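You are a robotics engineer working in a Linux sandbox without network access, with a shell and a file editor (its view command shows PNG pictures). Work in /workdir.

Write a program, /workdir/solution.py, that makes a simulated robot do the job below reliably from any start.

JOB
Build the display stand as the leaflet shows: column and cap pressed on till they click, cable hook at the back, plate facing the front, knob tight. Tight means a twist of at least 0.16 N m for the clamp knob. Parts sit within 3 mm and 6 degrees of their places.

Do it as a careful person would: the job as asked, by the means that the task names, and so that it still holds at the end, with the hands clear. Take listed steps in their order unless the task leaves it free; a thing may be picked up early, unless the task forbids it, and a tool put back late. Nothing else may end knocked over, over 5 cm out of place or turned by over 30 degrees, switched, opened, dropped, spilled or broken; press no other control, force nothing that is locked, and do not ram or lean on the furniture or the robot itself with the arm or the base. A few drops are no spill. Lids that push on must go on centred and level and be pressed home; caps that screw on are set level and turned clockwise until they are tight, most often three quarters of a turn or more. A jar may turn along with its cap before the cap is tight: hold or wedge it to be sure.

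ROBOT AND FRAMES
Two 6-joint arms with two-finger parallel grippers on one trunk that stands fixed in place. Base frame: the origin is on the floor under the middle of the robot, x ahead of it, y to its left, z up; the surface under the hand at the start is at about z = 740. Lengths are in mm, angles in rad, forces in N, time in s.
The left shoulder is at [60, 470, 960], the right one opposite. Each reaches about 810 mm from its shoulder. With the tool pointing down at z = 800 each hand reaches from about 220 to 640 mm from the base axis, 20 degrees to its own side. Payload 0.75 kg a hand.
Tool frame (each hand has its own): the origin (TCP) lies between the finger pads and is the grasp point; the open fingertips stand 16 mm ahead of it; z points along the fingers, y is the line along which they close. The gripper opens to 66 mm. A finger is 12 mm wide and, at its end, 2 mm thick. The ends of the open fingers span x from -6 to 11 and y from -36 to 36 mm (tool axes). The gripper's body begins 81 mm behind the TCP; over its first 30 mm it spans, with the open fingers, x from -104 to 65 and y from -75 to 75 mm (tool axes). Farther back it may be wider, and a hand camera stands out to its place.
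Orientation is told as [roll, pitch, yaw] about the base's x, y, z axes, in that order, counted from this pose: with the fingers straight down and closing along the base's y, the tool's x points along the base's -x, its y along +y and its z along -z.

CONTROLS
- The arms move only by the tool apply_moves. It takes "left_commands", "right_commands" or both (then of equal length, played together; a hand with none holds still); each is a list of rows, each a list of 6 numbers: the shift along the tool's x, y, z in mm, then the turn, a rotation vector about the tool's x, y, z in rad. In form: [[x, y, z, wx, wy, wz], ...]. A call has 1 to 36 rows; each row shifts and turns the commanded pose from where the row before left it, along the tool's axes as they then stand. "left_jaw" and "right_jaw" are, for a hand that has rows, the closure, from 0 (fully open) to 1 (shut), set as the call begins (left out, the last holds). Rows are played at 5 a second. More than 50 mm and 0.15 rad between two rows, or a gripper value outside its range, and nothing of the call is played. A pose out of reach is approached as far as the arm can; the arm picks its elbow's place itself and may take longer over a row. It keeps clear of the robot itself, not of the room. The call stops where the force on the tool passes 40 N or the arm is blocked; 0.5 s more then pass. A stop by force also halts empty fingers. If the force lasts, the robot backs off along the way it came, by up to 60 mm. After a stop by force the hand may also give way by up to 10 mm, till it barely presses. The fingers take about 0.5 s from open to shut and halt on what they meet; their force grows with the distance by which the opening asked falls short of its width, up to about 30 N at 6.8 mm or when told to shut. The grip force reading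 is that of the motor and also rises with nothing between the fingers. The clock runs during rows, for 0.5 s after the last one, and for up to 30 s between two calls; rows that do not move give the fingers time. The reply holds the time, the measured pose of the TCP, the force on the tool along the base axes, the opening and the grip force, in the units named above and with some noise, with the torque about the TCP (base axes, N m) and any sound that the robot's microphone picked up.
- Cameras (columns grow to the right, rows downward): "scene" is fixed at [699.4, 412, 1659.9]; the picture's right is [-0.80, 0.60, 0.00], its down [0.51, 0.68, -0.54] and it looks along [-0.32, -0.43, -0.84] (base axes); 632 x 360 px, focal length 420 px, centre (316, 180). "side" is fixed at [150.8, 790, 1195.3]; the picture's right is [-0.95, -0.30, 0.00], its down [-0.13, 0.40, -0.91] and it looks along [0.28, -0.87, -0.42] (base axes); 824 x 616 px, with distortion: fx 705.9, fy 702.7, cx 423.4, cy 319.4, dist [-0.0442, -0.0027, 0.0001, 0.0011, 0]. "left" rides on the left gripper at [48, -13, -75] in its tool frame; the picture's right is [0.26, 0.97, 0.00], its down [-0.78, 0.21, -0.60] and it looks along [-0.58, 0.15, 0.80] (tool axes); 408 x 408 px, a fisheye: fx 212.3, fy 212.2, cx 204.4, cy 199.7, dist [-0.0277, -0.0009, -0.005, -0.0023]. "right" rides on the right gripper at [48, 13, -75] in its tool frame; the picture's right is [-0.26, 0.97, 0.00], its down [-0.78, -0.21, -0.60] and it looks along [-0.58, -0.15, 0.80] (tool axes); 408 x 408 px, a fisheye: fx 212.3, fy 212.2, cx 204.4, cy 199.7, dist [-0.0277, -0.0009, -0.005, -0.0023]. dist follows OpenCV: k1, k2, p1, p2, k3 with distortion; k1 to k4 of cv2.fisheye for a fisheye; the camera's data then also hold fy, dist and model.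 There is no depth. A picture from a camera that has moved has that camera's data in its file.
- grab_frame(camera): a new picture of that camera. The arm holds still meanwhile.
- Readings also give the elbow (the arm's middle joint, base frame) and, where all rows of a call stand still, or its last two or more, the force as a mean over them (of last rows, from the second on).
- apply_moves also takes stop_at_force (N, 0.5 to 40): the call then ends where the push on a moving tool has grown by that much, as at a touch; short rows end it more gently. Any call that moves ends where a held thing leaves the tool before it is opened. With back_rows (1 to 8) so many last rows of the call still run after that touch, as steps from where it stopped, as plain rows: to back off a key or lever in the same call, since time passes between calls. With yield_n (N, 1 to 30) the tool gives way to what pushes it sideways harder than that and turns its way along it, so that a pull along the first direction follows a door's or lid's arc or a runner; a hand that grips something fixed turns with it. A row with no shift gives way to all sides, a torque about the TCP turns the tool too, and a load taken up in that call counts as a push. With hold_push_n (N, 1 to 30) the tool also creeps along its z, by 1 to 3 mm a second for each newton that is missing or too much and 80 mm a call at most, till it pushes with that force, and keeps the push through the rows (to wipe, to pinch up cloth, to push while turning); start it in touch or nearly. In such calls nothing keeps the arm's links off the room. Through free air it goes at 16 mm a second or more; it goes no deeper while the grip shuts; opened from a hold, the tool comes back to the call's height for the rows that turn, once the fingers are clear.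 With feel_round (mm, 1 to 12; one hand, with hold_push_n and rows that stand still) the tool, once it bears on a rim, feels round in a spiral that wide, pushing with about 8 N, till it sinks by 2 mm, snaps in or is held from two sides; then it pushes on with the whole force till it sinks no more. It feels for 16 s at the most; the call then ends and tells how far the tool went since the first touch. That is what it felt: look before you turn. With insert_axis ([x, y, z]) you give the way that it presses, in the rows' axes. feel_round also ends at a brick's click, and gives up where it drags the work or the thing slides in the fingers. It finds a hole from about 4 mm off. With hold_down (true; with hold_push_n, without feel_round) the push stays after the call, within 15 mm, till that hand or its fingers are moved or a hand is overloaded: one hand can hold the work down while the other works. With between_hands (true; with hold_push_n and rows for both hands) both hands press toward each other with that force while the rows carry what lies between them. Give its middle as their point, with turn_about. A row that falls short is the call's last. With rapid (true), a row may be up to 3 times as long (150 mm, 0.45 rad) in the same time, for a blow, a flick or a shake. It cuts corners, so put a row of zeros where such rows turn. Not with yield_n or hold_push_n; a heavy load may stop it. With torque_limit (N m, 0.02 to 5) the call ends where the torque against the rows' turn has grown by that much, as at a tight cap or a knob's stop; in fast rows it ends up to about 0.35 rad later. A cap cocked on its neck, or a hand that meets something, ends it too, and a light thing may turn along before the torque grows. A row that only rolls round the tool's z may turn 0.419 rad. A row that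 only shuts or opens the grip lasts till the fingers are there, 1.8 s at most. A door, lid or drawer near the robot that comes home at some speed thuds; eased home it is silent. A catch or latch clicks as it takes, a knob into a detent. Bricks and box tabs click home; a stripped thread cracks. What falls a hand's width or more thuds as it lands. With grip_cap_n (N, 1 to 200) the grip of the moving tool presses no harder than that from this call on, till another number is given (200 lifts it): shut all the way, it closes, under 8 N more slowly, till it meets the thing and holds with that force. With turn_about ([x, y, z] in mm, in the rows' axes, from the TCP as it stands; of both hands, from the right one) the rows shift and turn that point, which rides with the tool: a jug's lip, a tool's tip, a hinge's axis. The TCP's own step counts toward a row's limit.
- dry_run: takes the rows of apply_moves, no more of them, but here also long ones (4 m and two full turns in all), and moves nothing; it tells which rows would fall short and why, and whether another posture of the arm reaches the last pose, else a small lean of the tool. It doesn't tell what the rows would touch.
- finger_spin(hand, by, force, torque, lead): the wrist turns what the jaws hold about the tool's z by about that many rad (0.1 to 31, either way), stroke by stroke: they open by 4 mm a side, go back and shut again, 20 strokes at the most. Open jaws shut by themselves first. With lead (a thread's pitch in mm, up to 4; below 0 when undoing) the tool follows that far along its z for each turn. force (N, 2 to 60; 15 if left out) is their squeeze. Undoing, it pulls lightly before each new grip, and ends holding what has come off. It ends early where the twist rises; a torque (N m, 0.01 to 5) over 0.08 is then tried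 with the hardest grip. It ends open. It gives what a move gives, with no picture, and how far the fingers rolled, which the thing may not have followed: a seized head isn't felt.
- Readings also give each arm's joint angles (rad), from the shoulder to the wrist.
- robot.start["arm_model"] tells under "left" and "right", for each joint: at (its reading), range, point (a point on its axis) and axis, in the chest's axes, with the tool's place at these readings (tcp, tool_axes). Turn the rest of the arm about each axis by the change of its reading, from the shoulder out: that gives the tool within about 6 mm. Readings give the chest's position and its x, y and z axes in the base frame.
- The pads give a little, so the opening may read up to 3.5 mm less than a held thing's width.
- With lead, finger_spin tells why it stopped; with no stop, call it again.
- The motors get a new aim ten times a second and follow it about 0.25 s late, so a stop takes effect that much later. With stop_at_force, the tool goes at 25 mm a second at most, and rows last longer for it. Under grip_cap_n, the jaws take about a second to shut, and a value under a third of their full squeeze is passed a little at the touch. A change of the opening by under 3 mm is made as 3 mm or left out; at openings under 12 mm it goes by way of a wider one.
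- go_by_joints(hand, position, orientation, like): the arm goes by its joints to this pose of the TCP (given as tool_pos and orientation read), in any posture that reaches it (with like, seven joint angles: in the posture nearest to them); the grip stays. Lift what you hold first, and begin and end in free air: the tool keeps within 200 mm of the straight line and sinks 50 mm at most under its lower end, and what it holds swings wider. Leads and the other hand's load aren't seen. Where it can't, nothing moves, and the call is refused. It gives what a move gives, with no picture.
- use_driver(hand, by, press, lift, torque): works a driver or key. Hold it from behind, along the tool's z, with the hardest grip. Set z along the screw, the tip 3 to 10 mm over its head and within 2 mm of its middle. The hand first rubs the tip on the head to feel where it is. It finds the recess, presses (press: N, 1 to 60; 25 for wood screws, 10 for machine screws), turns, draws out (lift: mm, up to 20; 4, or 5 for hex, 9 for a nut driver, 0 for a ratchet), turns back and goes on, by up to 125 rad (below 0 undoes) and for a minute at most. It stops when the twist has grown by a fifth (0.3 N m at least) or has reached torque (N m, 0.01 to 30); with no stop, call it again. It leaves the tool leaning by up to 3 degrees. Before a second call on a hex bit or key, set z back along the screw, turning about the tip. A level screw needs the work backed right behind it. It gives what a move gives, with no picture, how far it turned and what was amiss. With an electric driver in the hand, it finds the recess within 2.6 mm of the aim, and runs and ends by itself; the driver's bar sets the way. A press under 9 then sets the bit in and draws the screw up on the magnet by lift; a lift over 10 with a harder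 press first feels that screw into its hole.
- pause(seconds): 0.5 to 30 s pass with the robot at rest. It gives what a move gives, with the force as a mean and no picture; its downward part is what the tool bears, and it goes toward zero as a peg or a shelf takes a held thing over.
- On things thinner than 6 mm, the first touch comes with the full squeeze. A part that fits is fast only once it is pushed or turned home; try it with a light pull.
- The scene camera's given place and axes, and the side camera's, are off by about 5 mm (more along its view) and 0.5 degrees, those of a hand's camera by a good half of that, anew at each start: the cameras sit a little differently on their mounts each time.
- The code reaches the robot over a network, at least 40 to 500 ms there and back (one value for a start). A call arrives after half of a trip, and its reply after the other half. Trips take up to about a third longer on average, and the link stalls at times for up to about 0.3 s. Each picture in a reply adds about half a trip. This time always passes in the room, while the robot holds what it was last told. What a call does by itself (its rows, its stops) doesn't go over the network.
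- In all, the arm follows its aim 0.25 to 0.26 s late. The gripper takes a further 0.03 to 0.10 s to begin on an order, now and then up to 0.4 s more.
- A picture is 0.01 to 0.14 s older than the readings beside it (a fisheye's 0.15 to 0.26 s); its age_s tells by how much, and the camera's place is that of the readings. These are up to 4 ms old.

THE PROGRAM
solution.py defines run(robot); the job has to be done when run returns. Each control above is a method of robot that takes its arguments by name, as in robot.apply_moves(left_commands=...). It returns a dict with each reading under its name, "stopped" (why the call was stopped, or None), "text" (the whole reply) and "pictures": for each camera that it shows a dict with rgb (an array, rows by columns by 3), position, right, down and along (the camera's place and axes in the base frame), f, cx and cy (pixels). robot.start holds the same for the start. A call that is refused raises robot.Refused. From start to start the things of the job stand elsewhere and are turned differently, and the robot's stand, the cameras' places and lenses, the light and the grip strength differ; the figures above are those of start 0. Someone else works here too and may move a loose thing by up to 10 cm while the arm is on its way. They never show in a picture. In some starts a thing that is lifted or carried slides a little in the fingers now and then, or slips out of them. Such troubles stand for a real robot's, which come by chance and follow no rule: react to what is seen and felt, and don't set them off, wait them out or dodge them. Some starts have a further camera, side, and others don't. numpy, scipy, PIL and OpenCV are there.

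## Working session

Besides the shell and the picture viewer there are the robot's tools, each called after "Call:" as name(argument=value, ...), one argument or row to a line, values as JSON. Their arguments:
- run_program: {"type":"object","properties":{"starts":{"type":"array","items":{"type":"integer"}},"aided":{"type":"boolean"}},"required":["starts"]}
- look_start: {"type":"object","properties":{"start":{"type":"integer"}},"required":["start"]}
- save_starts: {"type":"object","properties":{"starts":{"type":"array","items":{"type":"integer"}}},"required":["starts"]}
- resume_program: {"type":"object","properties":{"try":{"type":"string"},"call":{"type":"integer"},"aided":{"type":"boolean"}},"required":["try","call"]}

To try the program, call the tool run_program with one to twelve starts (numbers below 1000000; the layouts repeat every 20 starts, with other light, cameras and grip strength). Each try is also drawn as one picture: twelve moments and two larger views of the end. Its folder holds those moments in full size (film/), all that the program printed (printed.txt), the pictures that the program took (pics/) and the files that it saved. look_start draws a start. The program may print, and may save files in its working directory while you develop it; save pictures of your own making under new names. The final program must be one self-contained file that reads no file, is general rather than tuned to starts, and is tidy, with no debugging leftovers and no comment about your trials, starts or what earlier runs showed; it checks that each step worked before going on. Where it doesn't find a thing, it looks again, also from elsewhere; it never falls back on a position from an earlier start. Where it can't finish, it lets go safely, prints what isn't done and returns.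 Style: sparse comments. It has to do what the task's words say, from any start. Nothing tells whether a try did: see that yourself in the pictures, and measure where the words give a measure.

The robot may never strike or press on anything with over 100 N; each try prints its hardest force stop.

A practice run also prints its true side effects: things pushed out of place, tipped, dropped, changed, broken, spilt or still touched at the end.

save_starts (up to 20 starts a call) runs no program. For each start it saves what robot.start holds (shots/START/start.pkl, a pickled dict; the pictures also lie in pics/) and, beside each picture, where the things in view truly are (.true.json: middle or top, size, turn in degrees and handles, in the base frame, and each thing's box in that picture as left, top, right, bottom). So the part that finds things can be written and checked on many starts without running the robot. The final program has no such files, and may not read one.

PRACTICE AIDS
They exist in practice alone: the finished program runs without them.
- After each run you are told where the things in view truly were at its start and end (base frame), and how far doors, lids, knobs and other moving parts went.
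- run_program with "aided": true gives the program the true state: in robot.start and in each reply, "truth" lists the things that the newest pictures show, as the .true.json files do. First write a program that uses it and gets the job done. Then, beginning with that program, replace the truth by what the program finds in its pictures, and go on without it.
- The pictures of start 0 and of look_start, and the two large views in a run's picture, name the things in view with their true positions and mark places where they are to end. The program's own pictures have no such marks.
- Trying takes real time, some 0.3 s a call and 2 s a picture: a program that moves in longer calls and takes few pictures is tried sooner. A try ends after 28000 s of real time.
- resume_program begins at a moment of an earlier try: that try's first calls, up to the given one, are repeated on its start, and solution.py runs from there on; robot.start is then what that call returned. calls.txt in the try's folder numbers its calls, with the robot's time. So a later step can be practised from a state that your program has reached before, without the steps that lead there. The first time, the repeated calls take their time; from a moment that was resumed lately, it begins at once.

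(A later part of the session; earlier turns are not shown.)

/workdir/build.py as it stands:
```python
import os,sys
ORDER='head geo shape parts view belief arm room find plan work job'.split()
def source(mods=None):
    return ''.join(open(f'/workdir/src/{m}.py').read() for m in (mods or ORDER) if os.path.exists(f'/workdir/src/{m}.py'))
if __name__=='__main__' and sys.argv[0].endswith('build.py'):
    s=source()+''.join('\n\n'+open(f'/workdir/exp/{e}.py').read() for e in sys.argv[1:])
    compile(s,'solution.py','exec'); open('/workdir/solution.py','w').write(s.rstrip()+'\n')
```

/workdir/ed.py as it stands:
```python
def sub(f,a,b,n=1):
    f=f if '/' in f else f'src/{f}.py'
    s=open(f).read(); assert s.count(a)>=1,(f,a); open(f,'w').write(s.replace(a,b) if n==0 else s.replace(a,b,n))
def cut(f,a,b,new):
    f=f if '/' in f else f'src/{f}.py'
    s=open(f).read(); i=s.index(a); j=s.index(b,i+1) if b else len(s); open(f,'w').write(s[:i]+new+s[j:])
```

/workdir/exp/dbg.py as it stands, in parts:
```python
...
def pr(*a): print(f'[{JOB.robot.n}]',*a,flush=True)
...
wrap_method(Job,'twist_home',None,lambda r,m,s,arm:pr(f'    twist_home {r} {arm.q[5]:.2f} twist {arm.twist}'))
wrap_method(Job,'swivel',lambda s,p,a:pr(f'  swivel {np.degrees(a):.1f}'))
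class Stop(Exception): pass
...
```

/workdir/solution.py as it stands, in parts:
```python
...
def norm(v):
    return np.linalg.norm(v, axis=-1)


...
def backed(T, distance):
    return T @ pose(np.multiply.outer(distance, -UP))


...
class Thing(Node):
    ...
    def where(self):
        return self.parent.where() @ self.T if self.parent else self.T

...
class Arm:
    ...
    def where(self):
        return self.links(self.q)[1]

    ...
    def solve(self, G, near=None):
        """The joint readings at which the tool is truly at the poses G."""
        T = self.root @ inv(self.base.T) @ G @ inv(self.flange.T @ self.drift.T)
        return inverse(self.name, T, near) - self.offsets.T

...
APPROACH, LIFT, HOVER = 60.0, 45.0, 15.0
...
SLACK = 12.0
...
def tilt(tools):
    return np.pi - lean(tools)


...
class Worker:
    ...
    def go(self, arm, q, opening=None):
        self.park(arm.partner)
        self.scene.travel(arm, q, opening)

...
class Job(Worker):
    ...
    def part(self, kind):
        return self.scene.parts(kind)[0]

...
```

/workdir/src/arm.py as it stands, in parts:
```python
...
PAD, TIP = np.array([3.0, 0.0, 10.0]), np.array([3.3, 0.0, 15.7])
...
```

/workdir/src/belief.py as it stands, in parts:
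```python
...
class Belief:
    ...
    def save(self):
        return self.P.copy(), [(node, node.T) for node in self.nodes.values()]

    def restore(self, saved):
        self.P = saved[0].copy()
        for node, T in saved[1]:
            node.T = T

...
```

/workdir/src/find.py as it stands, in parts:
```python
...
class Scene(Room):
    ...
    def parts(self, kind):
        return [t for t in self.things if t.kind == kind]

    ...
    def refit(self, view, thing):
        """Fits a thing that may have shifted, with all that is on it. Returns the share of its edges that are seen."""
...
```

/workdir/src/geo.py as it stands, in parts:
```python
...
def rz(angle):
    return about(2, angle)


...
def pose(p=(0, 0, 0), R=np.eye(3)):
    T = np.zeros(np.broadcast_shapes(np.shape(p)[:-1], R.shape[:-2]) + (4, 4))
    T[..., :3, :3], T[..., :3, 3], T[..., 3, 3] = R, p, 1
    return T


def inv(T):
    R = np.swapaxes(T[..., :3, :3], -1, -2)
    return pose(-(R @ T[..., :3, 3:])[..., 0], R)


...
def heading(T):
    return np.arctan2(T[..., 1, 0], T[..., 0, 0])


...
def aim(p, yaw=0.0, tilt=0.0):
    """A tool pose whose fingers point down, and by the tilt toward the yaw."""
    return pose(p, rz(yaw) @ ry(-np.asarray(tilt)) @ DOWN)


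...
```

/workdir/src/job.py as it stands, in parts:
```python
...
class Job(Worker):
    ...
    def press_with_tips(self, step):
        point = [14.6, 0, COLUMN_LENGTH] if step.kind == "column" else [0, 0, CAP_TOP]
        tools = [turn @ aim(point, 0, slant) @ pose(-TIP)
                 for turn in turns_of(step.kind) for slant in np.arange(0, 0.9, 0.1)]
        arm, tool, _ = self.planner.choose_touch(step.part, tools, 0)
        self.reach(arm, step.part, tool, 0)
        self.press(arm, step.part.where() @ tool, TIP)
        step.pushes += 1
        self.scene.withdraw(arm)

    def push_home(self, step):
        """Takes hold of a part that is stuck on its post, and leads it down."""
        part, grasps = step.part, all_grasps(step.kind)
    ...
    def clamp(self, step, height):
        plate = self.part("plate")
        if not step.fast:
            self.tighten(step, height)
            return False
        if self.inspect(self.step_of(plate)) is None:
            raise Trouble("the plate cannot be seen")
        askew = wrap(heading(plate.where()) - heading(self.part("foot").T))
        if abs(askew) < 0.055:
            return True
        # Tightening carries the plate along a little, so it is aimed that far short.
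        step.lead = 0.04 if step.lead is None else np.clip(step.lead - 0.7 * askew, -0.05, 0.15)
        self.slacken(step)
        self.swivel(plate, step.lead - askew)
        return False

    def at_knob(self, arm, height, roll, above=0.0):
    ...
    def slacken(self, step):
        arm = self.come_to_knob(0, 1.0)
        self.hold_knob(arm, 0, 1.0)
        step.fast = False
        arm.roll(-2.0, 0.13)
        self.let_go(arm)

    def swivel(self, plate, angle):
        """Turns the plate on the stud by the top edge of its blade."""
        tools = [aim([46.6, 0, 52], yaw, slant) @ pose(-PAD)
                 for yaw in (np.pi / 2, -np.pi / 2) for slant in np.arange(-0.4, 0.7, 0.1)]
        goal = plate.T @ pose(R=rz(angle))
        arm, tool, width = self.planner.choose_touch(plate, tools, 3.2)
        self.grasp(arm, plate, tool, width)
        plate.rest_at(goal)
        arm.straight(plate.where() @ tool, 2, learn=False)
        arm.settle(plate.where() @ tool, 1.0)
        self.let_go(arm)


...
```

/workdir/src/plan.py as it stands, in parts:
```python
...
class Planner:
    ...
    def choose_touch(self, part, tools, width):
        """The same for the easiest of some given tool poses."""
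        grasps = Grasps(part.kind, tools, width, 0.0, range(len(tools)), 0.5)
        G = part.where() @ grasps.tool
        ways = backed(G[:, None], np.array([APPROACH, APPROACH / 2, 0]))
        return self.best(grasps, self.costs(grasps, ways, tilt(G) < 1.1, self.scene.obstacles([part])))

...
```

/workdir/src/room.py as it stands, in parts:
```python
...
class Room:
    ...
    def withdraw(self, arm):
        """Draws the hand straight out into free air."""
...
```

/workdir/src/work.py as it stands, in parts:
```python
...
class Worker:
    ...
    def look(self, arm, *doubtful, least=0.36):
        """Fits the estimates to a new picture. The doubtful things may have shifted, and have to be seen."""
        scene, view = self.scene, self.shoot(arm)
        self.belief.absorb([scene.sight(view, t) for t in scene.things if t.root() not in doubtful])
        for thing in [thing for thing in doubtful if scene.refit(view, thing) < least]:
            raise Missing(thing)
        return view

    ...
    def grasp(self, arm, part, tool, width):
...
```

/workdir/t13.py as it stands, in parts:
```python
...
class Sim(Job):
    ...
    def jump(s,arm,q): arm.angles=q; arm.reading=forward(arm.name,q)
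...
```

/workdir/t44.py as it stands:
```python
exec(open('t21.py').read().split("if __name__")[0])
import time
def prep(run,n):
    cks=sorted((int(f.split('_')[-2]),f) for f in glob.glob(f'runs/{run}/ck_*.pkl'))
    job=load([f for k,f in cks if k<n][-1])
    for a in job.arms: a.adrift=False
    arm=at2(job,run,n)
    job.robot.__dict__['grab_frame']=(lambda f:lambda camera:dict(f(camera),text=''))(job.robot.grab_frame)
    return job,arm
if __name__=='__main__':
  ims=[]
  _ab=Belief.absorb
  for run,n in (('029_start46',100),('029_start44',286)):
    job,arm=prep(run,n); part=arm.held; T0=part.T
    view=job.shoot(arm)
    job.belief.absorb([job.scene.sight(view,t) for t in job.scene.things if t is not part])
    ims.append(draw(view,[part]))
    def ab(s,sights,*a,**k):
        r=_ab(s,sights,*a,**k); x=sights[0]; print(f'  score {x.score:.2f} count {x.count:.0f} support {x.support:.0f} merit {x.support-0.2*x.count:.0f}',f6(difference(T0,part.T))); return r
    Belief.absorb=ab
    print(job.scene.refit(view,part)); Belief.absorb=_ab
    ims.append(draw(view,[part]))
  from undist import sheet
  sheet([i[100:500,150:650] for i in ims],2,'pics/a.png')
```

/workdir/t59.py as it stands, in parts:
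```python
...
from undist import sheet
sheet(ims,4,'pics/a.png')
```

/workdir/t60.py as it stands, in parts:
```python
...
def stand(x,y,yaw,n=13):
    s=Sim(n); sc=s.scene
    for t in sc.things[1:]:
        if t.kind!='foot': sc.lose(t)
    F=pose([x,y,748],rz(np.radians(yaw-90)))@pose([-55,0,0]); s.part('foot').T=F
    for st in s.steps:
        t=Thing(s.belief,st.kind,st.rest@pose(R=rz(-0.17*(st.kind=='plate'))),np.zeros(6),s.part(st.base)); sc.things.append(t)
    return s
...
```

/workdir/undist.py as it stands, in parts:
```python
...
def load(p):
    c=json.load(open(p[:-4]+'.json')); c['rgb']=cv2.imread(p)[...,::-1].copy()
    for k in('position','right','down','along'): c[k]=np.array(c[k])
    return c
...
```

```bash
cd /workdir; cat > e1.py <<'EOF'
from ed import *
sub('job','''        # Tightening carries the plate along a little, so it is aimed that far short.
        step.lead = 0.04 if step.lead is None else np.clip(step.lead - 0.7 * askew, -0.05, 0.15)
        self.slacken(step)
        self.swivel(plate, step.lead - askew)
        return False
''','''        self.swivel(step, plate, askew)
        return False
''')
sub('job','''    def swivel(self, plate, angle):
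        """Turns the plate on the stud by the top edge of its blade."""
        tools = [aim([46.6, 0, 52], yaw, slant) @ pose(-PAD)
                 for yaw in (np.pi / 2, -np.pi / 2) for slant in np.arange(-0.4, 0.7, 0.1)]
        goal = plate.T @ pose(R=rz(angle))
        arm, tool, width = self.planner.choose_touch(plate, tools, 3.2)
        self.grasp(arm, plate, tool, width)
''','''    def swivel(self, step, plate, askew):
        """Slackens the knob, and turns the plate to the front by the top edge of its blade."""
        tools = [aim([46.6, 0, 52], yaw, slant) @ pose(-PAD)
                 for yaw in (np.pi / 2, -np.pi / 2) for slant in np.arange(-0.8, 1.05, 0.1)]
        arm, tool, width = self.planner.choose_touch(plate, tools, 3.2)
        # Tightening carries the plate along a little, so it is aimed that far short.
        step.lead = 0.04 if step.lead is None else np.clip(step.lead - 0.7 * askew, -0.05, 0.15)
        goal = plate.T @ pose(R=rz(step.lead - askew))
        self.slacken(step)
        self.grasp(arm, plate, tool, width)
''')
sub('work','''        self.scene.withdraw(arm)
        self.look(arm, part)

    def drag''','''        self.scene.withdraw(arm)
        self.look(arm, part, least=0.5)

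    def drag''')
sub('../exp/dbg','''lambda s,p,a:pr(f'  swivel''','''lambda s,st,p,a:pr(f'  swivel''') if 0 else None
EOF
python3 e1.py; sed -i "s/lambda s,p,a:pr(f'  swivel/lambda s,st,p,a:pr(f'  swivel/" exp/dbg.py; grep -h -B3 "raked" runs/03[0-3]_start*/printed.txt | grep -E "refit|raked" | cut -c1-140
cat > t62.py <<'EOF'
exec(open('t44.py').read().split("if __name__=='__main__':\n  ims")[0])
cv2.setNumThreads(1)
# a wrong quarter turn of the clip has to be put right wherever the hook shows, and a right pose has to stay
for l in open('o1.txt'):
    f,how=l.split()[:2]
    if not ('033' in f[:3] and (how=='held' or 'boot' in f)): continue
    job=load('runs/'+f); c=job.scene.parts('clip')[0]; view=job.views[-1]; T0=c.T; before=job.belief.save(); out=[]
    for k in (0,1) if how=='held' else (0,1,2,3):
        job.belief.restore(before); c.T=T0@pose(R=rz(k*np.pi/2)); s=job.scene.refit(view,c)
        out.append(f'{s:.2f}/{np.degrees(heading(inv(T0)@c.T)):.0f}')
    print(f,how,l[l.index('['):].strip(),out,flush=True)
EOF
timeout 550 python3 t62.py
```

```text
[82]     refit boot 0.75 moved [1.6 -2.5 -0.1 -0.0 -0.0 -0.1]
[82]   raked (569.3,69.2,747.9 y-179.4 t0.0) true[570.0, 66.0, 758.0] y-180 t0 mine[569.  69. 758.]
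[103]     refit boot 0.65 moved [9.8 -15.3 -0.2 0.1 0.0 -0.5]
[103]   raked (579.4,88.6,747.9 y-171.5 t0.1) true[577.0, 94.0, 758.0] y-261 t0 mine[579.  89. 758.]
[85]     refit boot 0.69 moved [8.4 -13.8 -0.2 0.1 0.0 -0.5]
[85]   raked (581.4,90.0,747.9 y-171.4 t0.1) true[579.0, 93.0, 758.0] y-261 t0 mine[581.  90. 758.]
[93]     refit boot 0.65 moved [6.3 -8.3 -0.1 -0.0 -0.0 -2.3]
[93]   raked (564.7,76.2,748.0 y178.5 t0.0) true[566.0, 71.0, 758.0] y-182 t0 mine[565.  76. 758.]
[86]     refit boot 0.69 moved [6.1 -15.1 -0.2 0.1 0.0 0.4]
[86]   raked (583.2,89.2,747.9 y-170.7 t0.1) true[581.0, 94.0, 758.0] y-260 t0 mine[583.  89. 758.]
[119]     refit clip 0.76 moved [10.3 -0.8 -0.0 0.0 0.1 17.9]
[119]   raked (523.6,72.5,748.0 y8.9 t0.1) true[509.0, 75.0, 755.0] y9 t0 mine[510.  70. 755.]
033_start122/ck_0086_boot.pkl loose [0. 0. 0. 0.] ['0.67/0', '0.46/90', '0.54/-180', '0.70/-90']
033_start122/ck_0109_clip.pkl held [0.65 0.   0.   0.06] ['0.59/0', '0.55/0']
033_start122/ck_0128_clip.pkl held [0. 0. 0. 0.] ['0.58/-0', '0.53/90']
033_start124/ck_0090_boot.pkl loose [0.73 0.   0.   0.  ] ['0.55/-0', '0.42/-0', '0.43/-0', '0.39/-0']
033_start124/ck_0101_clip.pkl held [0. 0. 0. 0.] ['0.56/0', '0.55/90']
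033_start126/ck_0052_boot.pkl loose [0.86 0.   0.   0.  ] ['0.70/0', '0.58/0', '0.59/0', '0.56/0']
033_start126/ck_0060_boot.pkl loose [0.84 0.   0.   0.  ] ['0.66/-0', '0.60/0', '0.67/0', '0.67/0']
033_start126/ck_0080_clip.pkl held [0.72 0.   0.   0.  ] ['0.58/0', '0.50/0']
033_start126/ck_0097_clip.pkl held [0. 0. 0. 0.] ['0.59/-0', '0.55/90']
033_start127/ck_0093_boot.pkl loose [0.8 0.  0.  0. ] ['0.56/1', '0.00/90', '0.48/-0', '0.53/2']
033_start127/ck_0103_boot.pkl loose [ 0.35  0.    0.   -0.  ] ['0.65/0', '0.49/0', '0.52/-180', '0.61/0']
033_start127/ck_0125_clip.pkl held [0.72 0.   0.   0.  ] ['0.53/-0', '0.51/0']
033_start127/ck_0145_clip.pkl held [ 0. -0.  0.  0.] ['0.62/0', '0.56/90']
033_start130/ck_0084_boot.pkl loose [0. 0. 0. 0.] ['0.31/-0', '0.43/87', '0.00/180', '0.00/-90']
033_start130/ck_0106_clip.pkl held [ 0.57  0.    0.   -0.  ] ['0.65/-0', '0.60/0']
033_start130/ck_0123_clip.pkl held [0. 0. 0. 0.] ['0.51/0', '0.47/90']
033_start131/ck_0104_boot.pkl loose [0.83 0.   0.   0.  ] ['0.70/-0', '0.78/0', '0.76/0', '0.60/0']
033_start131/ck_0132_clip.pkl held [0. 0. 0. 0.] ['0.65/1', '0.62/91']
033_start132/ck_0106_clip.pkl held [ 0.63  0.    0.   -0.  ] ['0.56/0', '0.51/0']
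033_start134/ck_0164_boot.pkl loose [0.19 0.   0.   0.  ] ['0.77/-0', '0.63/90', '0.57/180', '0.75/-90']
033_start134/ck_0207_boot.pkl loose [0.67 0.05 0.   0.  ] ['0.74/-0', '0.65/-0', '0.57/-0', '0.65/-0']
033_start134/ck_0217_clip.pkl held [0.8 0.  0.  0. ] ['0.57/-0', '0.50/0']
033_start134/ck_0233_clip.pkl held [ 0. -0.  0.  0.] ['0.62/-0', '0.55/90']
033_start135/ck_0106_clip.pkl held [0.87 0.   0.   0.  ] ['0.65/-0', '0.58/-0']
033_start135/ck_0124_clip.pkl held [ 0.  0. -0.  0.] ['0.61/-0', '0.56/90']
033_start136/ck_0104_clip.pkl held [0.73 0.   0.   0.  ] ['0.65/0', '0.58/0']
033_start136/ck_0121_clip.pkl held [0.92 0.   0.   0.  ] ['0.63/-0', '0.59/-0']
033_start138/ck_0087_boot.pkl loose [0.36 0.   0.   0.  ] ['0.69/0', '0.70/-0', '0.49/-0', '0.46/-0']
033_start138/ck_0123_clip.pkl held [0.92 0.   0.   0.  ] ['0.60/0', '0.54/0']
033_start138/ck_0139_clip.pkl held [ 0. -0. -0.  0.] ['0.56/-0', '0.51/90']
033_start139/ck_0086_boot.pkl loose [0.15 0.   0.   0.  ] ['0.73/-0', '0.72/90', '0.60/180', '0.57/-90']
033_start139/ck_0097_boot.pkl loose [ 0.84  0.    0.   -0.  ] ['0.76/0', '0.75/-0', '0.74/-0', '0.55/-0']
033_start139/ck_0127_clip.pkl held [0.79 0.   0.   0.  ] ['0.64/0', '0.59/0']
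033_start139/ck_0142_clip.pkl held [ 0.72 -0.    0.   -0.  ] ['0.59/0', '0.56/0']
033_start139/ck_0158_clip.pkl held [0.   0.01 0.   0.  ] ['0.57/-0', '0.50/90']
```

```bash
cd /workdir; cat > t63.py <<'EOF'
exec(open('t60.py').read().split("if __name__=='__main__':\n  for x,y,yaw")[0])
for x,y,yaw in ((431,-92,104),(470,-60,100),(468,-78,-64),(402,-69,-7)):
    s=stand(x,y,yaw); plate=s.part('plate'); step=s.steps[-1]
    s.slacken=lambda st:print('slacken')
    def grasp(arm,part,tool,w):
        s.go(arm,arm.solve(backed(part.where()@tool,APPROACH)),w+SLACK); s.jump(arm,arm.solve(part.where()@tool,arm.q)); arm.settle=lambda *a,**k:0
        print(arm.name,np.degrees(tilt(part.where()@tool)).round(),arm.q)
    s.grasp=grasp
    for askew in (-0.1,-0.06): s.swivel(step,plate,askew); print(step.lead,np.degrees(heading(plate.T)))
EOF
ROUTE=1 python3 t63.py; python3 build.py; python3 unused.py; awk 'length>120' solution.py; cp -r src old/src_1600; cp solution.py old/solution_1600.py
```

```text
slacken
right 40.0 [ 0.51  0.75  0.9   0.69  1.39 -1.37]
0.04 8.020033942245655
slacken
left 46.0 [ 0.8   0.79  0.87  0.46  0.78 -0.57]
0.08199999999999999 16.162504045846966
slacken
left 58.0 [ 0.65  0.88  0.82  0.92  0.85 -1.13]
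0.04 8.020033942245655
slacken
left 46.0 [0.7  0.87 0.73 0.55 0.92 2.41]
0.08199999999999999 16.162504045846966
slacken
right 6.0 [ 0.85  0.52  1.15 -0.11  1.45 -1.15]
0.04 8.020033942245655
slacken
right 23.0 [ 0.96  0.58  1.1  -0.4   1.55 -1.17]
0.08199999999999999 16.162504045846966
slacken
right 4.0 [0.76 0.39 1.36 0.05 1.35 0.88]
0.04 8.020033942245655
slacken
right 23.0 [ 0.89  0.24  1.65 -0.32  0.97  1.03]
0.08199999999999999 16.162504045846966
unused arg floor X
unused arg measure spread
unused arg measure fresh
undefined set()
```

Call:
run_program(
  starts=[222,224,226,231,232,233,234,235,236,238,239,259],
)

```text
start 222: the program ran to its end; ended at 987 s after 434 calls; force stops 0; side effects: none; picture: runs/037_start222/film.png
truly, at the start (base frame, mm): display stand foot middle [445.0, -140.0, 776.0], turned -90.0 degrees; column boot middle [535.0, 30.0, 758.0], turned -90.0 degrees; cable clip middle [283.0, -87.0, 752.0], turned 151.0 degrees; height spacer middle [392.0, 251.0, 757.0], turned -73.0 degrees; height spacer middle [293.0, 194.0, 762.0], turned 73.0 degrees; stand arm middle [383.0, -373.0, 787.0], turned 167.0 degrees; swivel washer middle [535.0, -425.0, 758.0], turned -90.0 degrees; mounting plate middle [512.0, -330.0, 799.0], turned -90.0 degrees; stand column middle [551.0, 108.0, 766.0], turned -6.0 degrees; clamp knob middle [455.0, -425.0, 756.0], turned -90.0 degrees; column cap middle [388.0, 56.0, 757.0], turned 100.0 degrees; cream parts board middle [445.0, -140.0, 774.0], turned -90.0 degrees; display stand leaflet middle [715.0, -140.0, 873.0], turned -90.0 degrees
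truly, at the end (base frame, mm): display stand foot middle [446.0, -109.0, 776.0], turned -70.0 degrees; column boot middle [498.0, -90.0, 772.0], turned -69.0 degrees; cable clip middle [511.0, -86.0, 789.0], turned -69.0 degrees; height spacer middle [498.0, -90.0, 813.0], turned 21.0 degrees; height spacer middle [498.0, -90.0, 848.0], turned -159.0 degrees; stand arm middle [469.0, -100.0, 905.0], turned -69.0 degrees; swivel washer middle [432.0, -115.0, 902.0], turned 3.0 degrees; mounting plate middle [415.0, -122.0, 916.0], turned -67.0 degrees; stand column middle [498.0, -90.0, 862.0], turned 111.0 degrees; clamp knob middle [430.0, -115.0, 939.0], turned -54.0 degrees; column cap middle [498.0, -90.0, 963.0], turned 20.0 degrees; cream parts board middle [445.0, -140.0, 774.0], turned -90.0 degrees; orange cloth middle [654.0, 327.0, 766.0], its own corners [[540.0, 369.0, 741.0], [680.0, 343.0, 741.0], [796.0, 249.0, 741.0], [598.0, 368.0, 800.0]], 19% lying open
Trouble: the column is not where it was.
Trouble: the column is not where it was.
The column is on.
The boot is on.
The clip is on.
The spacer is on.
The spacer is on.
The arm is on.
The washer is on.
The plate is on.
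Trouble: the cap has shifted in the fingers.
The cap is on.
The knob is on.

start 224: the program ran to its end; ended at 1010 s after 435 calls; force stops 0; side effects: none; picture: runs/037_start224/film.png
truly, at the start (base frame, mm): display stand foot middle [395.0, -11.0, 776.0], turned -174.0 degrees; column boot middle [549.0, 146.0, 758.0], turned 123.0 degrees; cable clip middle [439.0, 130.0, 755.0], turned -90.0 degrees; height spacer middle [429.0, 288.0, 764.0], turned 43.0 degrees; height spacer middle [308.0, 221.0, 765.0], turned -76.0 degrees; stand arm middle [333.0, -314.0, 787.0], turned 67.0 degrees; swivel washer middle [535.0, -325.0, 758.0], turned -90.0 degrees; mounting plate middle [512.0, -230.0, 799.0], turned -90.0 degrees; stand column middle [540.0, 230.0, 848.0], turned -90.0 degrees; clamp knob middle [455.0, -325.0, 756.0], turned -90.0 degrees; column cap middle [345.0, 130.0, 757.0], turned -90.0 degrees; cream parts board middle [445.0, -40.0, 774.0], turned -90.0 degrees
truly, at the end (base frame, mm): display stand foot middle [370.0, -39.0, 776.0], turned 169.0 degrees; column boot middle [359.0, -93.0, 772.0], turned -11.0 degrees; cable clip middle [356.0, -107.0, 789.0], turned 169.0 degrees; height spacer middle [359.0, -93.0, 813.0], turned -101.0 degrees; height spacer middle [360.0, -93.0, 848.0], turned -11.0 degrees; stand arm middle [366.0, -64.0, 905.0], turned 169.0 degrees; swivel washer middle [374.0, -24.0, 902.0], turned -60.0 degrees; mounting plate middle [377.0, -6.0, 916.0], turned 168.0 degrees; stand column middle [360.0, -93.0, 862.0], turned 169.0 degrees; clamp knob middle [374.0, -22.0, 939.0], turned -105.0 degrees; column cap middle [360.0, -93.0, 963.0], turned 169.0 degrees; cream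 parts board middle [445.0, -40.0, 774.0], turned -90.0 degrees
The column is on.
The boot is on.
The clip is on.
The spacer is on.
The spacer is on.
The arm is on.
The washer is on.
The plate is on.
The cap is on.
The knob is on.

start 226: the program ran to its end; ended at 988 s after 408 calls; force stops 0; side effects: none; picture: runs/037_start226/film.png
truly, at the start (base frame, mm): display stand foot middle [396.0, -38.0, 776.0], turned -19.0 degrees; column boot middle [535.0, 130.0, 758.0], turned -90.0 degrees; cable clip middle [451.0, 174.0, 755.0], turned -164.0 degrees; height spacer middle [360.0, 217.0, 765.0], turned -84.0 degrees; height spacer middle [337.0, 291.0, 763.0], turned -18.0 degrees; stand arm middle [330.0, -333.0, 787.0], turned -152.0 degrees; swivel washer middle [535.0, -325.0, 758.0], turned -90.0 degrees; mounting plate middle [512.0, -230.0, 799.0], turned -90.0 degrees; stand column middle [540.0, 230.0, 848.0], turned -90.0 degrees; clamp knob middle [460.0, -316.0, 756.0], turned -23.0 degrees; column cap middle [355.0, 128.0, 757.0], turned -63.0 degrees; cream parts board middle [445.0, -40.0, 774.0], turned -90.0 degrees; display stand leaflet middle [717.0, -106.0, 873.0], turned -90.0 degrees
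truly, at the end (base frame, mm): display stand foot middle [396.0, -38.0, 776.0], turned -19.0 degrees; column boot middle [414.0, 14.0, 772.0], turned -109.0 degrees; cable clip middle [418.0, 28.0, 789.0], turned -19.0 degrees; height spacer middle [414.0, 15.0, 848.0], turned -19.0 degrees; height spacer middle [414.0, 14.0, 813.0], turned -109.0 degrees; stand arm middle [405.0, -14.0, 905.0], turned -19.0 degrees; swivel washer middle [391.0, -52.0, 902.0], turned 139.0 degrees; mounting plate middle [385.0, -69.0, 916.0], turned -21.0 degrees; stand column middle [414.0, 14.0, 862.0], turned -109.0 degrees; clamp knob middle [391.0, -54.0, 939.0], turned 6.0 degrees; column cap middle [414.0, 14.0, 963.0], turned -19.0 degrees; cream parts board middle [445.0, -40.0, 774.0], turned -90.0 degrees
The column is on.
Trouble: the boot has shifted in the fingers.
The boot is on.
The clip is on.
The spacer is on.
The spacer is on.
The arm is on.
The washer is on.
The plate is on.
The cap is on.
The knob is on.

start 231: the program ran to its end; ended at 1197 s after 478 calls; force stops 0; side effects: none; picture: runs/037_start231/film.png
truly, at the start (base frame, mm): display stand foot middle [445.0, -40.0, 776.0], turned -90.0 degrees; column boot middle [527.0, 109.0, 758.0], turned 93.0 degrees; cable clip middle [439.0, 130.0, 755.0], turned -90.0 degrees; height spacer middle [351.0, 329.0, 757.0], turned 80.0 degrees; height spacer middle [326.0, 235.0, 765.0], turned 110.0 degrees; stand arm middle [305.0, -334.0, 787.0], turned -5.0 degrees; swivel washer middle [535.0, -325.0, 758.0], turned -90.0 degrees; mounting plate middle [515.0, -246.0, 798.0], turned -105.0 degrees; stand column middle [540.0, 230.0, 848.0], turned -90.0 degrees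; clamp knob middle [455.0, -325.0, 756.0], turned -90.0 degrees; column cap middle [339.0, 163.0, 757.0], turned 81.0 degrees; cream parts board middle [445.0, -40.0, 774.0], turned -90.0 degrees; display stand leaflet middle [711.0, -43.0, 873.0], turned -90.0 degrees; orange cloth middle [654.0, 427.0, 766.0], its own corners [[540.0, 469.0, 741.0], [680.0, 443.0, 741.0], [796.0, 349.0, 741.0], [598.0, 468.0, 800.0]], 19% lying open
truly, at the end (base frame, mm): display stand foot middle [374.0, -34.0, 776.0], turned -88.0 degrees; column boot middle [429.0, -31.0, 772.0], turned 93.0 degrees; cable clip middle [443.0, -31.0, 789.0], turned -87.0 degrees; height spacer middle [429.0, -32.0, 848.0], turned 93.0 degrees; height spacer middle [429.0, -32.0, 813.0], turned -87.0 degrees; stand arm middle [399.0, -33.0, 905.0], turned -87.0 degrees; swivel washer middle [359.0, -35.0, 902.0], turned -54.0 degrees; mounting plate middle [340.0, -35.0, 916.0], turned -89.0 degrees; stand column middle [429.0, -32.0, 862.0], turned -177.0 degrees; clamp knob middle [357.0, -34.0, 939.0], turned -53.0 degrees; column cap middle [429.0, -32.0, 963.0], turned 92.0 degrees; cream parts board middle [445.0, -39.0, 774.0], turned -90.0 degrees
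The column is on.
The boot is on.
The clip is on.
Trouble: the spacer is not where it was.
The spacer is on.
The spacer is on.
The arm is on.
The washer is on.
The plate is on.
The cap is on.
The knob is on.

start 232: the program ran to its end; ended at 952 s after 369 calls; force stops 0; side effects: none; picture: runs/037_start232/film.png
truly, at the start (base frame, mm): display stand foot middle [442.0, -23.0, 776.0], turned 84.0 degrees; column boot middle [529.0, 149.0, 758.0], turned 85.0 degrees; cable clip middle [410.0, 167.0, 755.0], turned 95.0 degrees; height spacer middle [446.0, 293.0, 763.0], turned 68.0 degrees; height spacer middle [307.0, 326.0, 757.0], turned 50.0 degrees; stand arm middle [345.0, -428.0, 779.0], turned 63.0 degrees; swivel washer middle [535.0, -325.0, 758.0], turned -90.0 degrees; mounting plate middle [512.0, -230.0, 799.0], turned -90.0 degrees; stand column middle [540.0, 230.0, 848.0], turned -90.0 degrees; clamp knob middle [455.0, -325.0, 756.0], turned -90.0 degrees; column cap middle [337.0, 156.0, 757.0], turned 6.0 degrees; cream parts board middle [445.0, -40.0, 774.0], turned -90.0 degrees; display stand leaflet middle [711.0, 8.0, 873.0], turned -89.0 degrees
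truly, at the end (base frame, mm): display stand foot middle [366.0, -39.0, 776.0], turned 96.0 degrees; column boot middle [312.0, -44.0, 772.0], turned 7.0 degrees; cable clip middle [298.0, -46.0, 789.0], turned 97.0 degrees; height spacer middle [311.0, -44.0, 848.0], turned -83.0 degrees; height spacer middle [312.0, -44.0, 813.0], turned -84.0 degrees; stand arm middle [342.0, -41.0, 905.0], turned 97.0 degrees; swivel washer middle [382.0, -37.0, 902.0], turned -30.0 degrees; mounting plate middle [400.0, -35.0, 916.0], turned 94.0 degrees; stand column middle [312.0, -44.0, 862.0], turned -173.0 degrees; clamp knob middle [383.0, -37.0, 939.0], turned -53.0 degrees; column cap middle [312.0, -44.0, 963.0], turned 7.0 degrees; cream parts board middle [445.0, -40.0, 774.0], turned -90.0 degrees
The column is on.
The boot is on.
The clip is on.
The spacer is on.
Trouble: the spacer is not where it was.
The spacer is on.
The arm is on.
The washer is on.
The plate is on.
The cap is on.
The knob is on.

start 233: the program ran to its end; ended at 1295 s after 492 calls; force stops 0; side effects: none; picture: runs/037_start233/film.png
truly, at the start (base frame, mm): display stand foot middle [492.0, -60.0, 776.0], turned 86.0 degrees; column boot middle [640.0, 86.0, 758.0], turned 143.0 degrees; cable clip middle [533.0, 154.0, 755.0], turned -91.0 degrees; height spacer middle [518.0, 283.0, 764.0], turned 110.0 degrees; height spacer middle [446.0, 242.0, 765.0], turned -35.0 degrees; stand arm middle [441.0, -287.0, 787.0], turned 142.0 degrees; swivel washer middle [627.0, -327.0, 758.0], turned -88.0 degrees; mounting plate middle [602.0, -232.0, 799.0], turned -88.0 degrees; stand column middle [616.0, 228.0, 848.0], turned -88.0 degrees; clamp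 knob middle [547.0, -329.0, 756.0], turned -88.0 degrees; column cap middle [408.0, 123.0, 757.0], turned -170.0 degrees; cream parts board middle [529.0, -44.0, 774.0], turned -88.0 degrees
truly, at the end (base frame, mm): display stand foot middle [433.0, -93.0, 776.0], turned 105.0 degrees; column boot middle [379.0, -107.0, 772.0], turned 105.0 degrees; cable clip middle [366.0, -110.0, 789.0], turned 105.0 degrees; height spacer middle [379.0, -107.0, 813.0], turned -75.0 degrees; height spacer middle [379.0, -107.0, 848.0], turned -165.0 degrees; stand arm middle [408.0, -99.0, 905.0], turned 105.0 degrees; swivel washer middle [447.0, -89.0, 902.0], turned -34.0 degrees; mounting plate middle [465.0, -85.0, 916.0], turned 103.0 degrees; stand column middle [379.0, -107.0, 862.0], turned -165.0 degrees; clamp knob middle [449.0, -89.0, 939.0], turned -80.0 degrees; column cap middle [379.0, -107.0, 963.0], turned 105.0 degrees
The column is on.
The boot is on.
Trouble: no free way for the right arm.
The clip is on.
The spacer is on.
The spacer is on.
The arm is on.
The washer is on.
The plate is on.
The cap is on.
The knob is on.

start 234: the program ran to its end; ended at 1248 s after 516 calls; force stops 0; side effects: none; picture: runs/037_start234/film.png
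truly, at the start (base frame, mm): display stand foot middle [545.0, -40.0, 776.0], turned -90.0 degrees; column boot middle [630.0, 162.0, 758.0], turned 74.0 degrees; cable clip middle [395.0, 20.0, 755.0], turned 123.0 degrees; height spacer middle [547.0, 239.0, 765.0], turned 77.0 degrees; height spacer middle [449.0, 356.0, 757.0], turned 137.0 degrees; stand arm middle [459.0, -249.0, 787.0], turned -56.0 degrees; swivel washer middle [635.0, -325.0, 758.0], turned -90.0 degrees; mounting plate middle [612.0, -230.0, 799.0], turned -90.0 degrees; stand column middle [677.0, 296.0, 764.0], turned 72.0 degrees; clamp knob middle [555.0, -325.0, 756.0], turned -90.0 degrees; column cap middle [448.0, 160.0, 757.0], turned 167.0 degrees; cream parts board middle [545.0, -40.0, 774.0], turned -90.0 degrees
truly, at the end (base frame, mm): display stand foot middle [459.0, -69.0, 776.0], turned -81.0 degrees; column boot middle [513.0, -60.0, 772.0], turned 9.0 degrees; cable clip middle [527.0, -58.0, 789.0], turned -81.0 degrees; height spacer middle [514.0, -60.0, 848.0], turned 99.0 degrees; height spacer middle [513.0, -60.0, 813.0], turned -171.0 degrees; stand arm middle [484.0, -65.0, 905.0], turned -81.0 degrees; swivel washer middle [444.0, -71.0, 902.0], turned -33.0 degrees; mounting plate middle [425.0, -75.0, 916.0], turned -81.0 degrees; stand column middle [513.0, -60.0, 862.0], turned 99.0 degrees; clamp knob middle [442.0, -72.0, 939.0], turned -63.0 degrees; column cap middle [513.0, -60.0, 963.0], turned -170.0 degrees
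Trouble: no free way for the left arm.
The column is on.
The boot is on.
The clip is on.
The spacer is on.
The spacer is on.
The arm is on.
The washer is on.
The plate is on.
The cap is on.
The knob is on.

start 235: the program ran to its end; ended at 943 s after 414 calls; force stops 0; side effects: none; picture: runs/037_start235/film.png
truly, at the start (base frame, mm): display stand foot middle [445.0, -40.0, 776.0], turned -90.0 degrees; column boot middle [557.0, 134.0, 758.0], turned 38.0 degrees; cable clip middle [455.0, 202.0, 755.0], turned 110.0 degrees; height spacer middle [319.0, 328.0, 757.0], turned -60.0 degrees; height spacer middle [413.0, 302.0, 762.0], turned 28.0 degrees; stand arm middle [343.0, -321.0, 787.0], turned 173.0 degrees; swivel washer middle [535.0, -325.0, 758.0], turned -90.0 degrees; mounting plate middle [512.0, -230.0, 799.0], turned -90.0 degrees; stand column middle [540.0, 230.0, 848.0], turned -90.0 degrees; clamp knob middle [438.0, -303.0, 756.0], turned -18.0 degrees; column cap middle [345.0, 130.0, 757.0], turned -90.0 degrees; cream parts board middle [445.0, -40.0, 774.0], turned -90.0 degrees
truly, at the end (base frame, mm): display stand foot middle [394.0, -28.0, 776.0], turned -80.0 degrees; column boot middle [449.0, -18.0, 772.0], turned -79.0 degrees; cable clip middle [462.0, -15.0, 789.0], turned -79.0 degrees; height spacer middle [449.0, -18.0, 813.0], turned 11.0 degrees; height spacer middle [449.0, -18.0, 848.0], turned -169.0 degrees; stand arm middle [419.0, -23.0, 905.0], turned -79.0 degrees; swivel washer middle [379.0, -31.0, 902.0], turned -56.0 degrees; mounting plate middle [361.0, -34.0, 916.0], turned -81.0 degrees; stand column middle [449.0, -18.0, 862.0], turned -169.0 degrees;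 clamp knob middle [378.0, -31.0, 939.0], turned 102.0 degrees; column cap middle [449.0, -18.0, 963.0], turned -80.0 degrees; cream parts board middle [445.0, -40.0, 774.0], turned -90.0 degrees; orange cloth middle [654.0, 427.0, 766.0], its own corners [[540.0, 469.0, 741.0], [680.0, 443.0, 741.0], [796.0, 349.0, 741.0], [598.0, 468.0, 800.0]], 19% lying open
The column is on.
The boot is on.
The clip is on.
The spacer is on.
The spacer is on.
The arm is on.
The washer is on.
The plate is on.
The cap is on.
The knob is on.

start 236: the program ran to its end; ended at 965 s after 410 calls; force stops 0; side effects: none; picture: runs/037_start236/film.png
truly, at the start (base frame, mm): display stand foot middle [451.0, -25.0, 776.0], turned 171.0 degrees; column boot middle [535.0, 130.0, 758.0], turned -90.0 degrees; cable clip middle [439.0, 130.0, 755.0], turned -90.0 degrees; height spacer middle [284.0, 261.0, 764.0], turned 54.0 degrees; height spacer middle [396.0, 219.0, 765.0], turned -74.0 degrees; stand arm middle [363.0, -250.0, 787.0], turned 172.0 degrees; swivel washer middle [535.0, -325.0, 758.0], turned -90.0 degrees; mounting plate middle [512.0, -230.0, 799.0], turned -90.0 degrees; stand column middle [540.0, 230.0, 848.0], turned -90.0 degrees; clamp knob middle [471.0, -342.0, 756.0], turned 149.0 degrees; column cap middle [345.0, 130.0, 757.0], turned -90.0 degrees; cream parts board middle [445.0, -40.0, 774.0], turned -90.0 degrees; display stand leaflet middle [715.0, -40.0, 873.0], turned -90.0 degrees
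truly, at the end (base frame, mm): display stand foot middle [403.0, -61.0, 776.0], turned 147.0 degrees; column boot middle [373.0, -107.0, 772.0], turned -123.0 degrees; cable clip middle [365.0, -119.0, 789.0], turned 147.0 degrees; height spacer middle [373.0, -108.0, 848.0], turned 147.0 degrees; height spacer middle [373.0, -108.0, 813.0], turned -123.0 degrees; stand arm middle [390.0, -82.0, 905.0], turned 147.0 degrees; swivel washer middle [412.0, -49.0, 902.0], turned -34.0 degrees; mounting plate middle [422.0, -33.0, 916.0], turned 144.0 degrees; stand column middle [373.0, -107.0, 862.0], turned -123.0 degrees; clamp knob middle [413.0, -47.0, 939.0], turned 163.0 degrees; column cap middle [373.0, -107.0, 963.0], turned -123.0 degrees; cream parts board middle [445.0, -40.0, 774.0], turned -90.0 degrees
The column is on.
The boot is on.
The clip is on.
The spacer is on.
The spacer is on.
The arm is on.
The washer is on.
The plate is on.
The cap is on.
The knob is on.

start 238: the program ran to its end; ended at 1140 s after 470 calls; force stops 0; side effects: none; picture: runs/037_start238/film.png
truly, at the start (base frame, mm): display stand foot middle [445.0, -40.0, 776.0], turned -90.0 degrees; column boot middle [307.0, 196.0, 758.0], turned -164.0 degrees; cable clip middle [418.0, 157.0, 755.0], turned -1.0 degrees; height spacer middle [290.0, 287.0, 762.0], turned -4.0 degrees; height spacer middle [427.0, 345.0, 757.0], turned 120.0 degrees; stand arm middle [313.0, -276.0, 787.0], turned -117.0 degrees; swivel washer middle [535.0, -325.0, 758.0], turned -90.0 degrees; mounting plate middle [512.0, -230.0, 799.0], turned -90.0 degrees; stand column middle [557.0, 237.0, 766.0], turned 5.0 degrees; clamp knob middle [455.0, -325.0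, 756.0], turned -90.0 degrees; column cap middle [345.0, 130.0, 757.0], turned -90.0 degrees; cream parts board middle [445.0, -40.0, 774.0], turned -90.0 degrees; display stand leaflet middle [713.0, -97.0, 873.0], turned -89.0 degrees
truly, at the end (base frame, mm): display stand foot middle [392.0, -32.0, 776.0], turned -84.0 degrees; column boot middle [447.0, -26.0, 772.0], turned 6.0 degrees; cable clip middle [461.0, -24.0, 789.0], turned -84.0 degrees; height spacer middle [447.0, -27.0, 848.0], turned -174.0 degrees; height spacer middle [447.0, -26.0, 813.0], turned -174.0 degrees; stand arm middle [417.0, -29.0, 905.0], turned -84.0 degrees; swivel washer middle [377.0, -33.0, 902.0], turned -30.0 degrees; mounting plate middle [359.0, -34.0, 916.0], turned -86.0 degrees; stand column middle [447.0, -26.0, 862.0], turned -174.0 degrees; clamp knob middle [375.0, -33.0, 939.0], turned -79.0 degrees; column cap middle [447.0, -26.0, 963.0], turned -174.0 degrees; cream parts board middle [445.0, -40.0, 774.0], turned -90.0 degrees
Trouble: the column slipped out of the fingers.
Trouble: the column is not on its post.
The column is on.
Trouble: the boot has shifted in the fingers.
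The boot is on.
The clip is on.
The spacer is on.
The spacer is on.
The arm is on.
The washer is on.
The plate is on.
The cap is on.
The knob is on.

start 239: the program ran to its end; ended at 983 s after 431 calls; force stops 0; side effects: none; picture: runs/037_start239/film.png
truly, at the start (base frame, mm): display stand foot middle [535.0, -99.0, 776.0], turned -88.0 degrees; column boot middle [646.0, 58.0, 758.0], turned -171.0 degrees; cable clip middle [512.0, 49.0, 755.0], turned 81.0 degrees; height spacer middle [538.0, 290.0, 757.0], turned -99.0 degrees; height spacer middle [397.0, 206.0, 765.0], turned 105.0 degrees; stand arm middle [435.0, -319.0, 787.0], turned 177.0 degrees; swivel washer middle [635.0, -380.0, 758.0], turned -88.0 degrees; mounting plate middle [609.0, -286.0, 799.0], turned -88.0 degrees; stand column middle [619.0, 175.0, 848.0], turned -88.0 degrees; clamp knob middle [555.0, -383.0, 756.0], turned -88.0 degrees; column cap middle [428.0, 68.0, 757.0], turned -88.0 degrees; cream parts board middle [535.0, -99.0, 774.0], turned -88.0 degrees
truly, at the end (base frame, mm): display stand foot middle [467.0, -78.0, 776.0], turned -63.0 degrees; column boot middle [516.0, -53.0, 772.0], turned -153.0 degrees; cable clip middle [528.0, -46.0, 789.0], turned -63.0 degrees; height spacer middle [516.0, -53.0, 813.0], turned -63.0 degrees; height spacer middle [516.0, -53.0, 848.0], turned -152.0 degrees; stand arm middle [489.0, -66.0, 905.0], turned -62.0 degrees; swivel washer middle [453.0, -85.0, 902.0], turned -125.0 degrees; mounting plate middle [437.0, -93.0, 916.0], turned -64.0 degrees; stand column middle [516.0, -53.0, 862.0], turned -152.0 degrees; clamp knob middle [451.0, -85.0, 939.0], turned -66.0 degrees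; column cap middle [516.0, -53.0, 963.0], turned -62.0 degrees; cream parts board middle [534.0, -99.0, 774.0], turned -88.0 degrees
The column is on.
The boot is on.
Trouble: the clip is not where it was.
The clip is on.
The spacer is on.
Trouble: the spacer has shifted in the fingers.
The spacer is on.
The arm is on.
The washer is on.
The plate is on.
The cap is on.
The knob is on.

start 259: the program ran to its end; ended at 1020 s after 457 calls; force stops 0; side effects: none; picture: runs/037_start259/film.png
truly, at the start (base frame, mm): display stand foot middle [535.0, -99.0, 776.0], turned -88.0 degrees; column boot middle [646.0, 58.0, 758.0], turned -171.0 degrees; cable clip middle [512.0, 49.0, 755.0], turned 81.0 degrees; height spacer middle [538.0, 290.0, 757.0], turned -99.0 degrees; height spacer middle [397.0, 206.0, 765.0], turned 105.0 degrees; stand arm middle [435.0, -319.0, 787.0], turned 177.0 degrees; swivel washer middle [635.0, -380.0, 758.0], turned -88.0 degrees; mounting plate middle [609.0, -286.0, 799.0], turned -88.0 degrees; stand column middle [619.0, 175.0, 848.0], turned -88.0 degrees; clamp knob middle [555.0, -383.0, 756.0], turned -88.0 degrees; column cap middle [428.0, 68.0, 757.0], turned -88.0 degrees; cream parts board middle [535.0, -99.0, 774.0], turned -88.0 degrees
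truly, at the end (base frame, mm): display stand foot middle [468.0, -85.0, 776.0], turned -72.0 degrees; column boot middle [520.0, -67.0, 772.0], turned -162.0 degrees; cable clip middle [533.0, -63.0, 789.0], turned -72.0 degrees; height spacer middle [520.0, -68.0, 813.0], turned -72.0 degrees; height spacer middle [520.0, -67.0, 848.0], turned 108.0 degrees; stand arm middle [491.0, -76.0, 905.0], turned -72.0 degrees; swivel washer middle [453.0, -88.0, 902.0], turned -134.0 degrees; mounting plate middle [436.0, -95.0, 916.0], turned -70.0 degrees; stand column middle [520.0, -68.0, 862.0], turned -162.0 degrees; clamp knob middle [451.0, -89.0, 939.0], turned -62.0 degrees; column cap middle [520.0, -68.0, 963.0], turned -72.0 degrees; cream parts board middle [534.0, -98.0, 774.0], turned -88.0 degrees
The column is on.
The boot is on.
The clip is on.
The spacer is on.
Trouble: the fingers did not get round the spacer.
Trouble: the spacer has shifted in the fingers.
The spacer is on.
The arm is on.
The washer is on.
The plate is on.
The cap is on.
The knob is on.
```

```bash
cd /workdir; cmp solution.py runs/037_start259/solution.py && cmp solution.py old/solution_1600.py && echo same; grep -l -E "Not done|Giving up|may not be clear" runs/037_start*/printed.txt; python3 - <<'EOF'
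import numpy as np,cv2,glob
# true end poses reported for run 037: foot(x,y,turn), column(x,y), boot, clip(x,y,turn), arm(x,y,turn), washer, plate(x,y,turn), knob, cap
R={222:[(446,-109,-70),(498,-90),(498,-90),(511,-86,-69),(469,-100,-69),(432,-115),(415,-122,-67),(430,-115),(498,-90)],
224:[(370,-39,169),(360,-93),(359,-93),(356,-107,169),(366,-64,169),(374,-24),(377,-6,168),(374,-22),(360,-93)],
226:[(396,-38,-19),(414,14),(414,14),(418,28,-19),(405,-14,-19),(391,-52),(385,-69,-21),(391,-54),(414,14)],
231:[(374,-34,-88),(429,-32),(429,-31),(443,-31,-87),(399,-33,-87),(359,-35),(340,-35,-89),(357,-34),(429,-32)],
232:[(366,-39,96),(312,-44),(312,-44),(298,-46,97),(342,-41,97),(382,-37),(400,-35,94),(383,-37),(312,-44)],
233:[(433,-93,105),(379,-107),(379,-107),(366,-110,105),(408,-99,105),(447,-89),(465,-85,103),(449,-89),(379,-107)],
234:[(459,-69,-81),(513,-60),(513,-60),(527,-58,-81),(484,-65,-81),(444,-71),(425,-75,-81),(442,-72),(513,-60)],
235:[(394,-28,-80),(449,-18),(449,-18),(462,-15,-79),(419,-23,-79),(379,-31),(361,-34,-81),(378,-31),(449,-18)],
236:[(403,-61,147),(373,-107),(373,-107),(365,-119,147),(390,-82,147),(412,-49),(422,-33,144),(413,-47),(373,-107)],
238:[(392,-32,-84),(447,-26),(447,-26),(461,-24,-84),(417,-29,-84),(377,-33),(359,-34,-86),(375,-33),(447,-26)],
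239:[(467,-78,-63),(516,-53),(516,-53),(528,-46,-63),(489,-66,-62),(453,-85),(437,-93,-64),(451,-85),(516,-53)],
259:[(468,-85,-72),(520,-68),(520,-67),(533,-63,-72),(491,-76,-72),(453,-88),(436,-95,-70),(451,-89),(520,-68)]}
X=[0,0,-14,29.5,70,88,70,0]
for s,r in R.items():
    a=np.radians(r[0][2]-90); u=np.array([np.cos(a),np.sin(a)]); o=np.array(r[0][:2])-55*u
    print(s,'mm',[round(float(np.linalg.norm(np.array(p[:2])-o-x*u)),1) for p,x in zip(r[1:],X)],'deg',[p[2]-r[0][2] for p in r[1:] if len(p)>2])
ims=[]
for s in R:
    im=cv2.imread(sorted(glob.glob(f'runs/037_start{s}/film/*.png'))[-1]); h,w=im.shape[:2]
    c=cv2.resize(im[int(.17*h):int(.80*h),int(.38*w):int(.80*w)],None,fx=1.9*632/w,fy=1.9*632/w,interpolation=cv2.INTER_CUBIC)
    c=(255*(c/255.)**0.75).astype(np.uint8); cv2.putText(c,str(s),(4,20),0,0.7,(0,255,255),2); ims.append(cv2.resize(c,(500,430)))
cv2.imwrite('pics/a.png',np.vstack([np.hstack(ims[i:i+4]) for i in (0,4,8)]))
EOF
```

```text
same
222 mm [0.4, 0.4, 0.6, 1.0, 0.9, 1.7, 2.1, 0.4] deg [1, 1, 3]
224 mm [0.5, 0.5, 0.9, 0.9, 1.2, 0.9, 2.5, 0.5] deg [0, 0, -1]
226 mm [0.1, 0.1, 0.9, 0.7, 0.2, 0.3, 1.8, 0.1] deg [0, 0, -2]
231 mm [0.1, 1.1, 0.6, 0.5, 0.5, 1.0, 2.1, 0.1] deg [1, 1, -1]
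232 mm [1.0, 1.0, 0.7, 1.5, 1.2, 1.3, 2.1, 1.0] deg [1, 1, -2]
233 mm [0.9, 0.9, 0.9, 0.7, 0.5, 0.6, 1.5, 0.9] deg [0, 0, -2]
234 mm [0.5, 0.5, 0.3, 0.2, 0.4, 1.6, 2.3, 0.5] deg [0, 0, 0]
235 mm [0.9, 0.9, 1.0, 0.6, 0.5, 0.6, 1.3, 0.9] deg [1, 1, -1]
236 mm [0.1, 0.1, 0.4, 1.0, 1.0, 1.1, 2.3, 0.1] deg [0, 0, -3]
238 mm [0.4, 0.4, 0.9, 0.5, 0.6, 1.5, 2.2, 0.4] deg [0, 0, -2]
239 mm [0.0, 0.0, 0.8, 0.8, 0.7, 0.6, 2.6, 0.0] deg [0, 1, -1]
259 mm [0.3, 1.1, 0.9, 1.7, 1.8, 0.6, 2.8, 0.3] deg [0, 0, 2]
```

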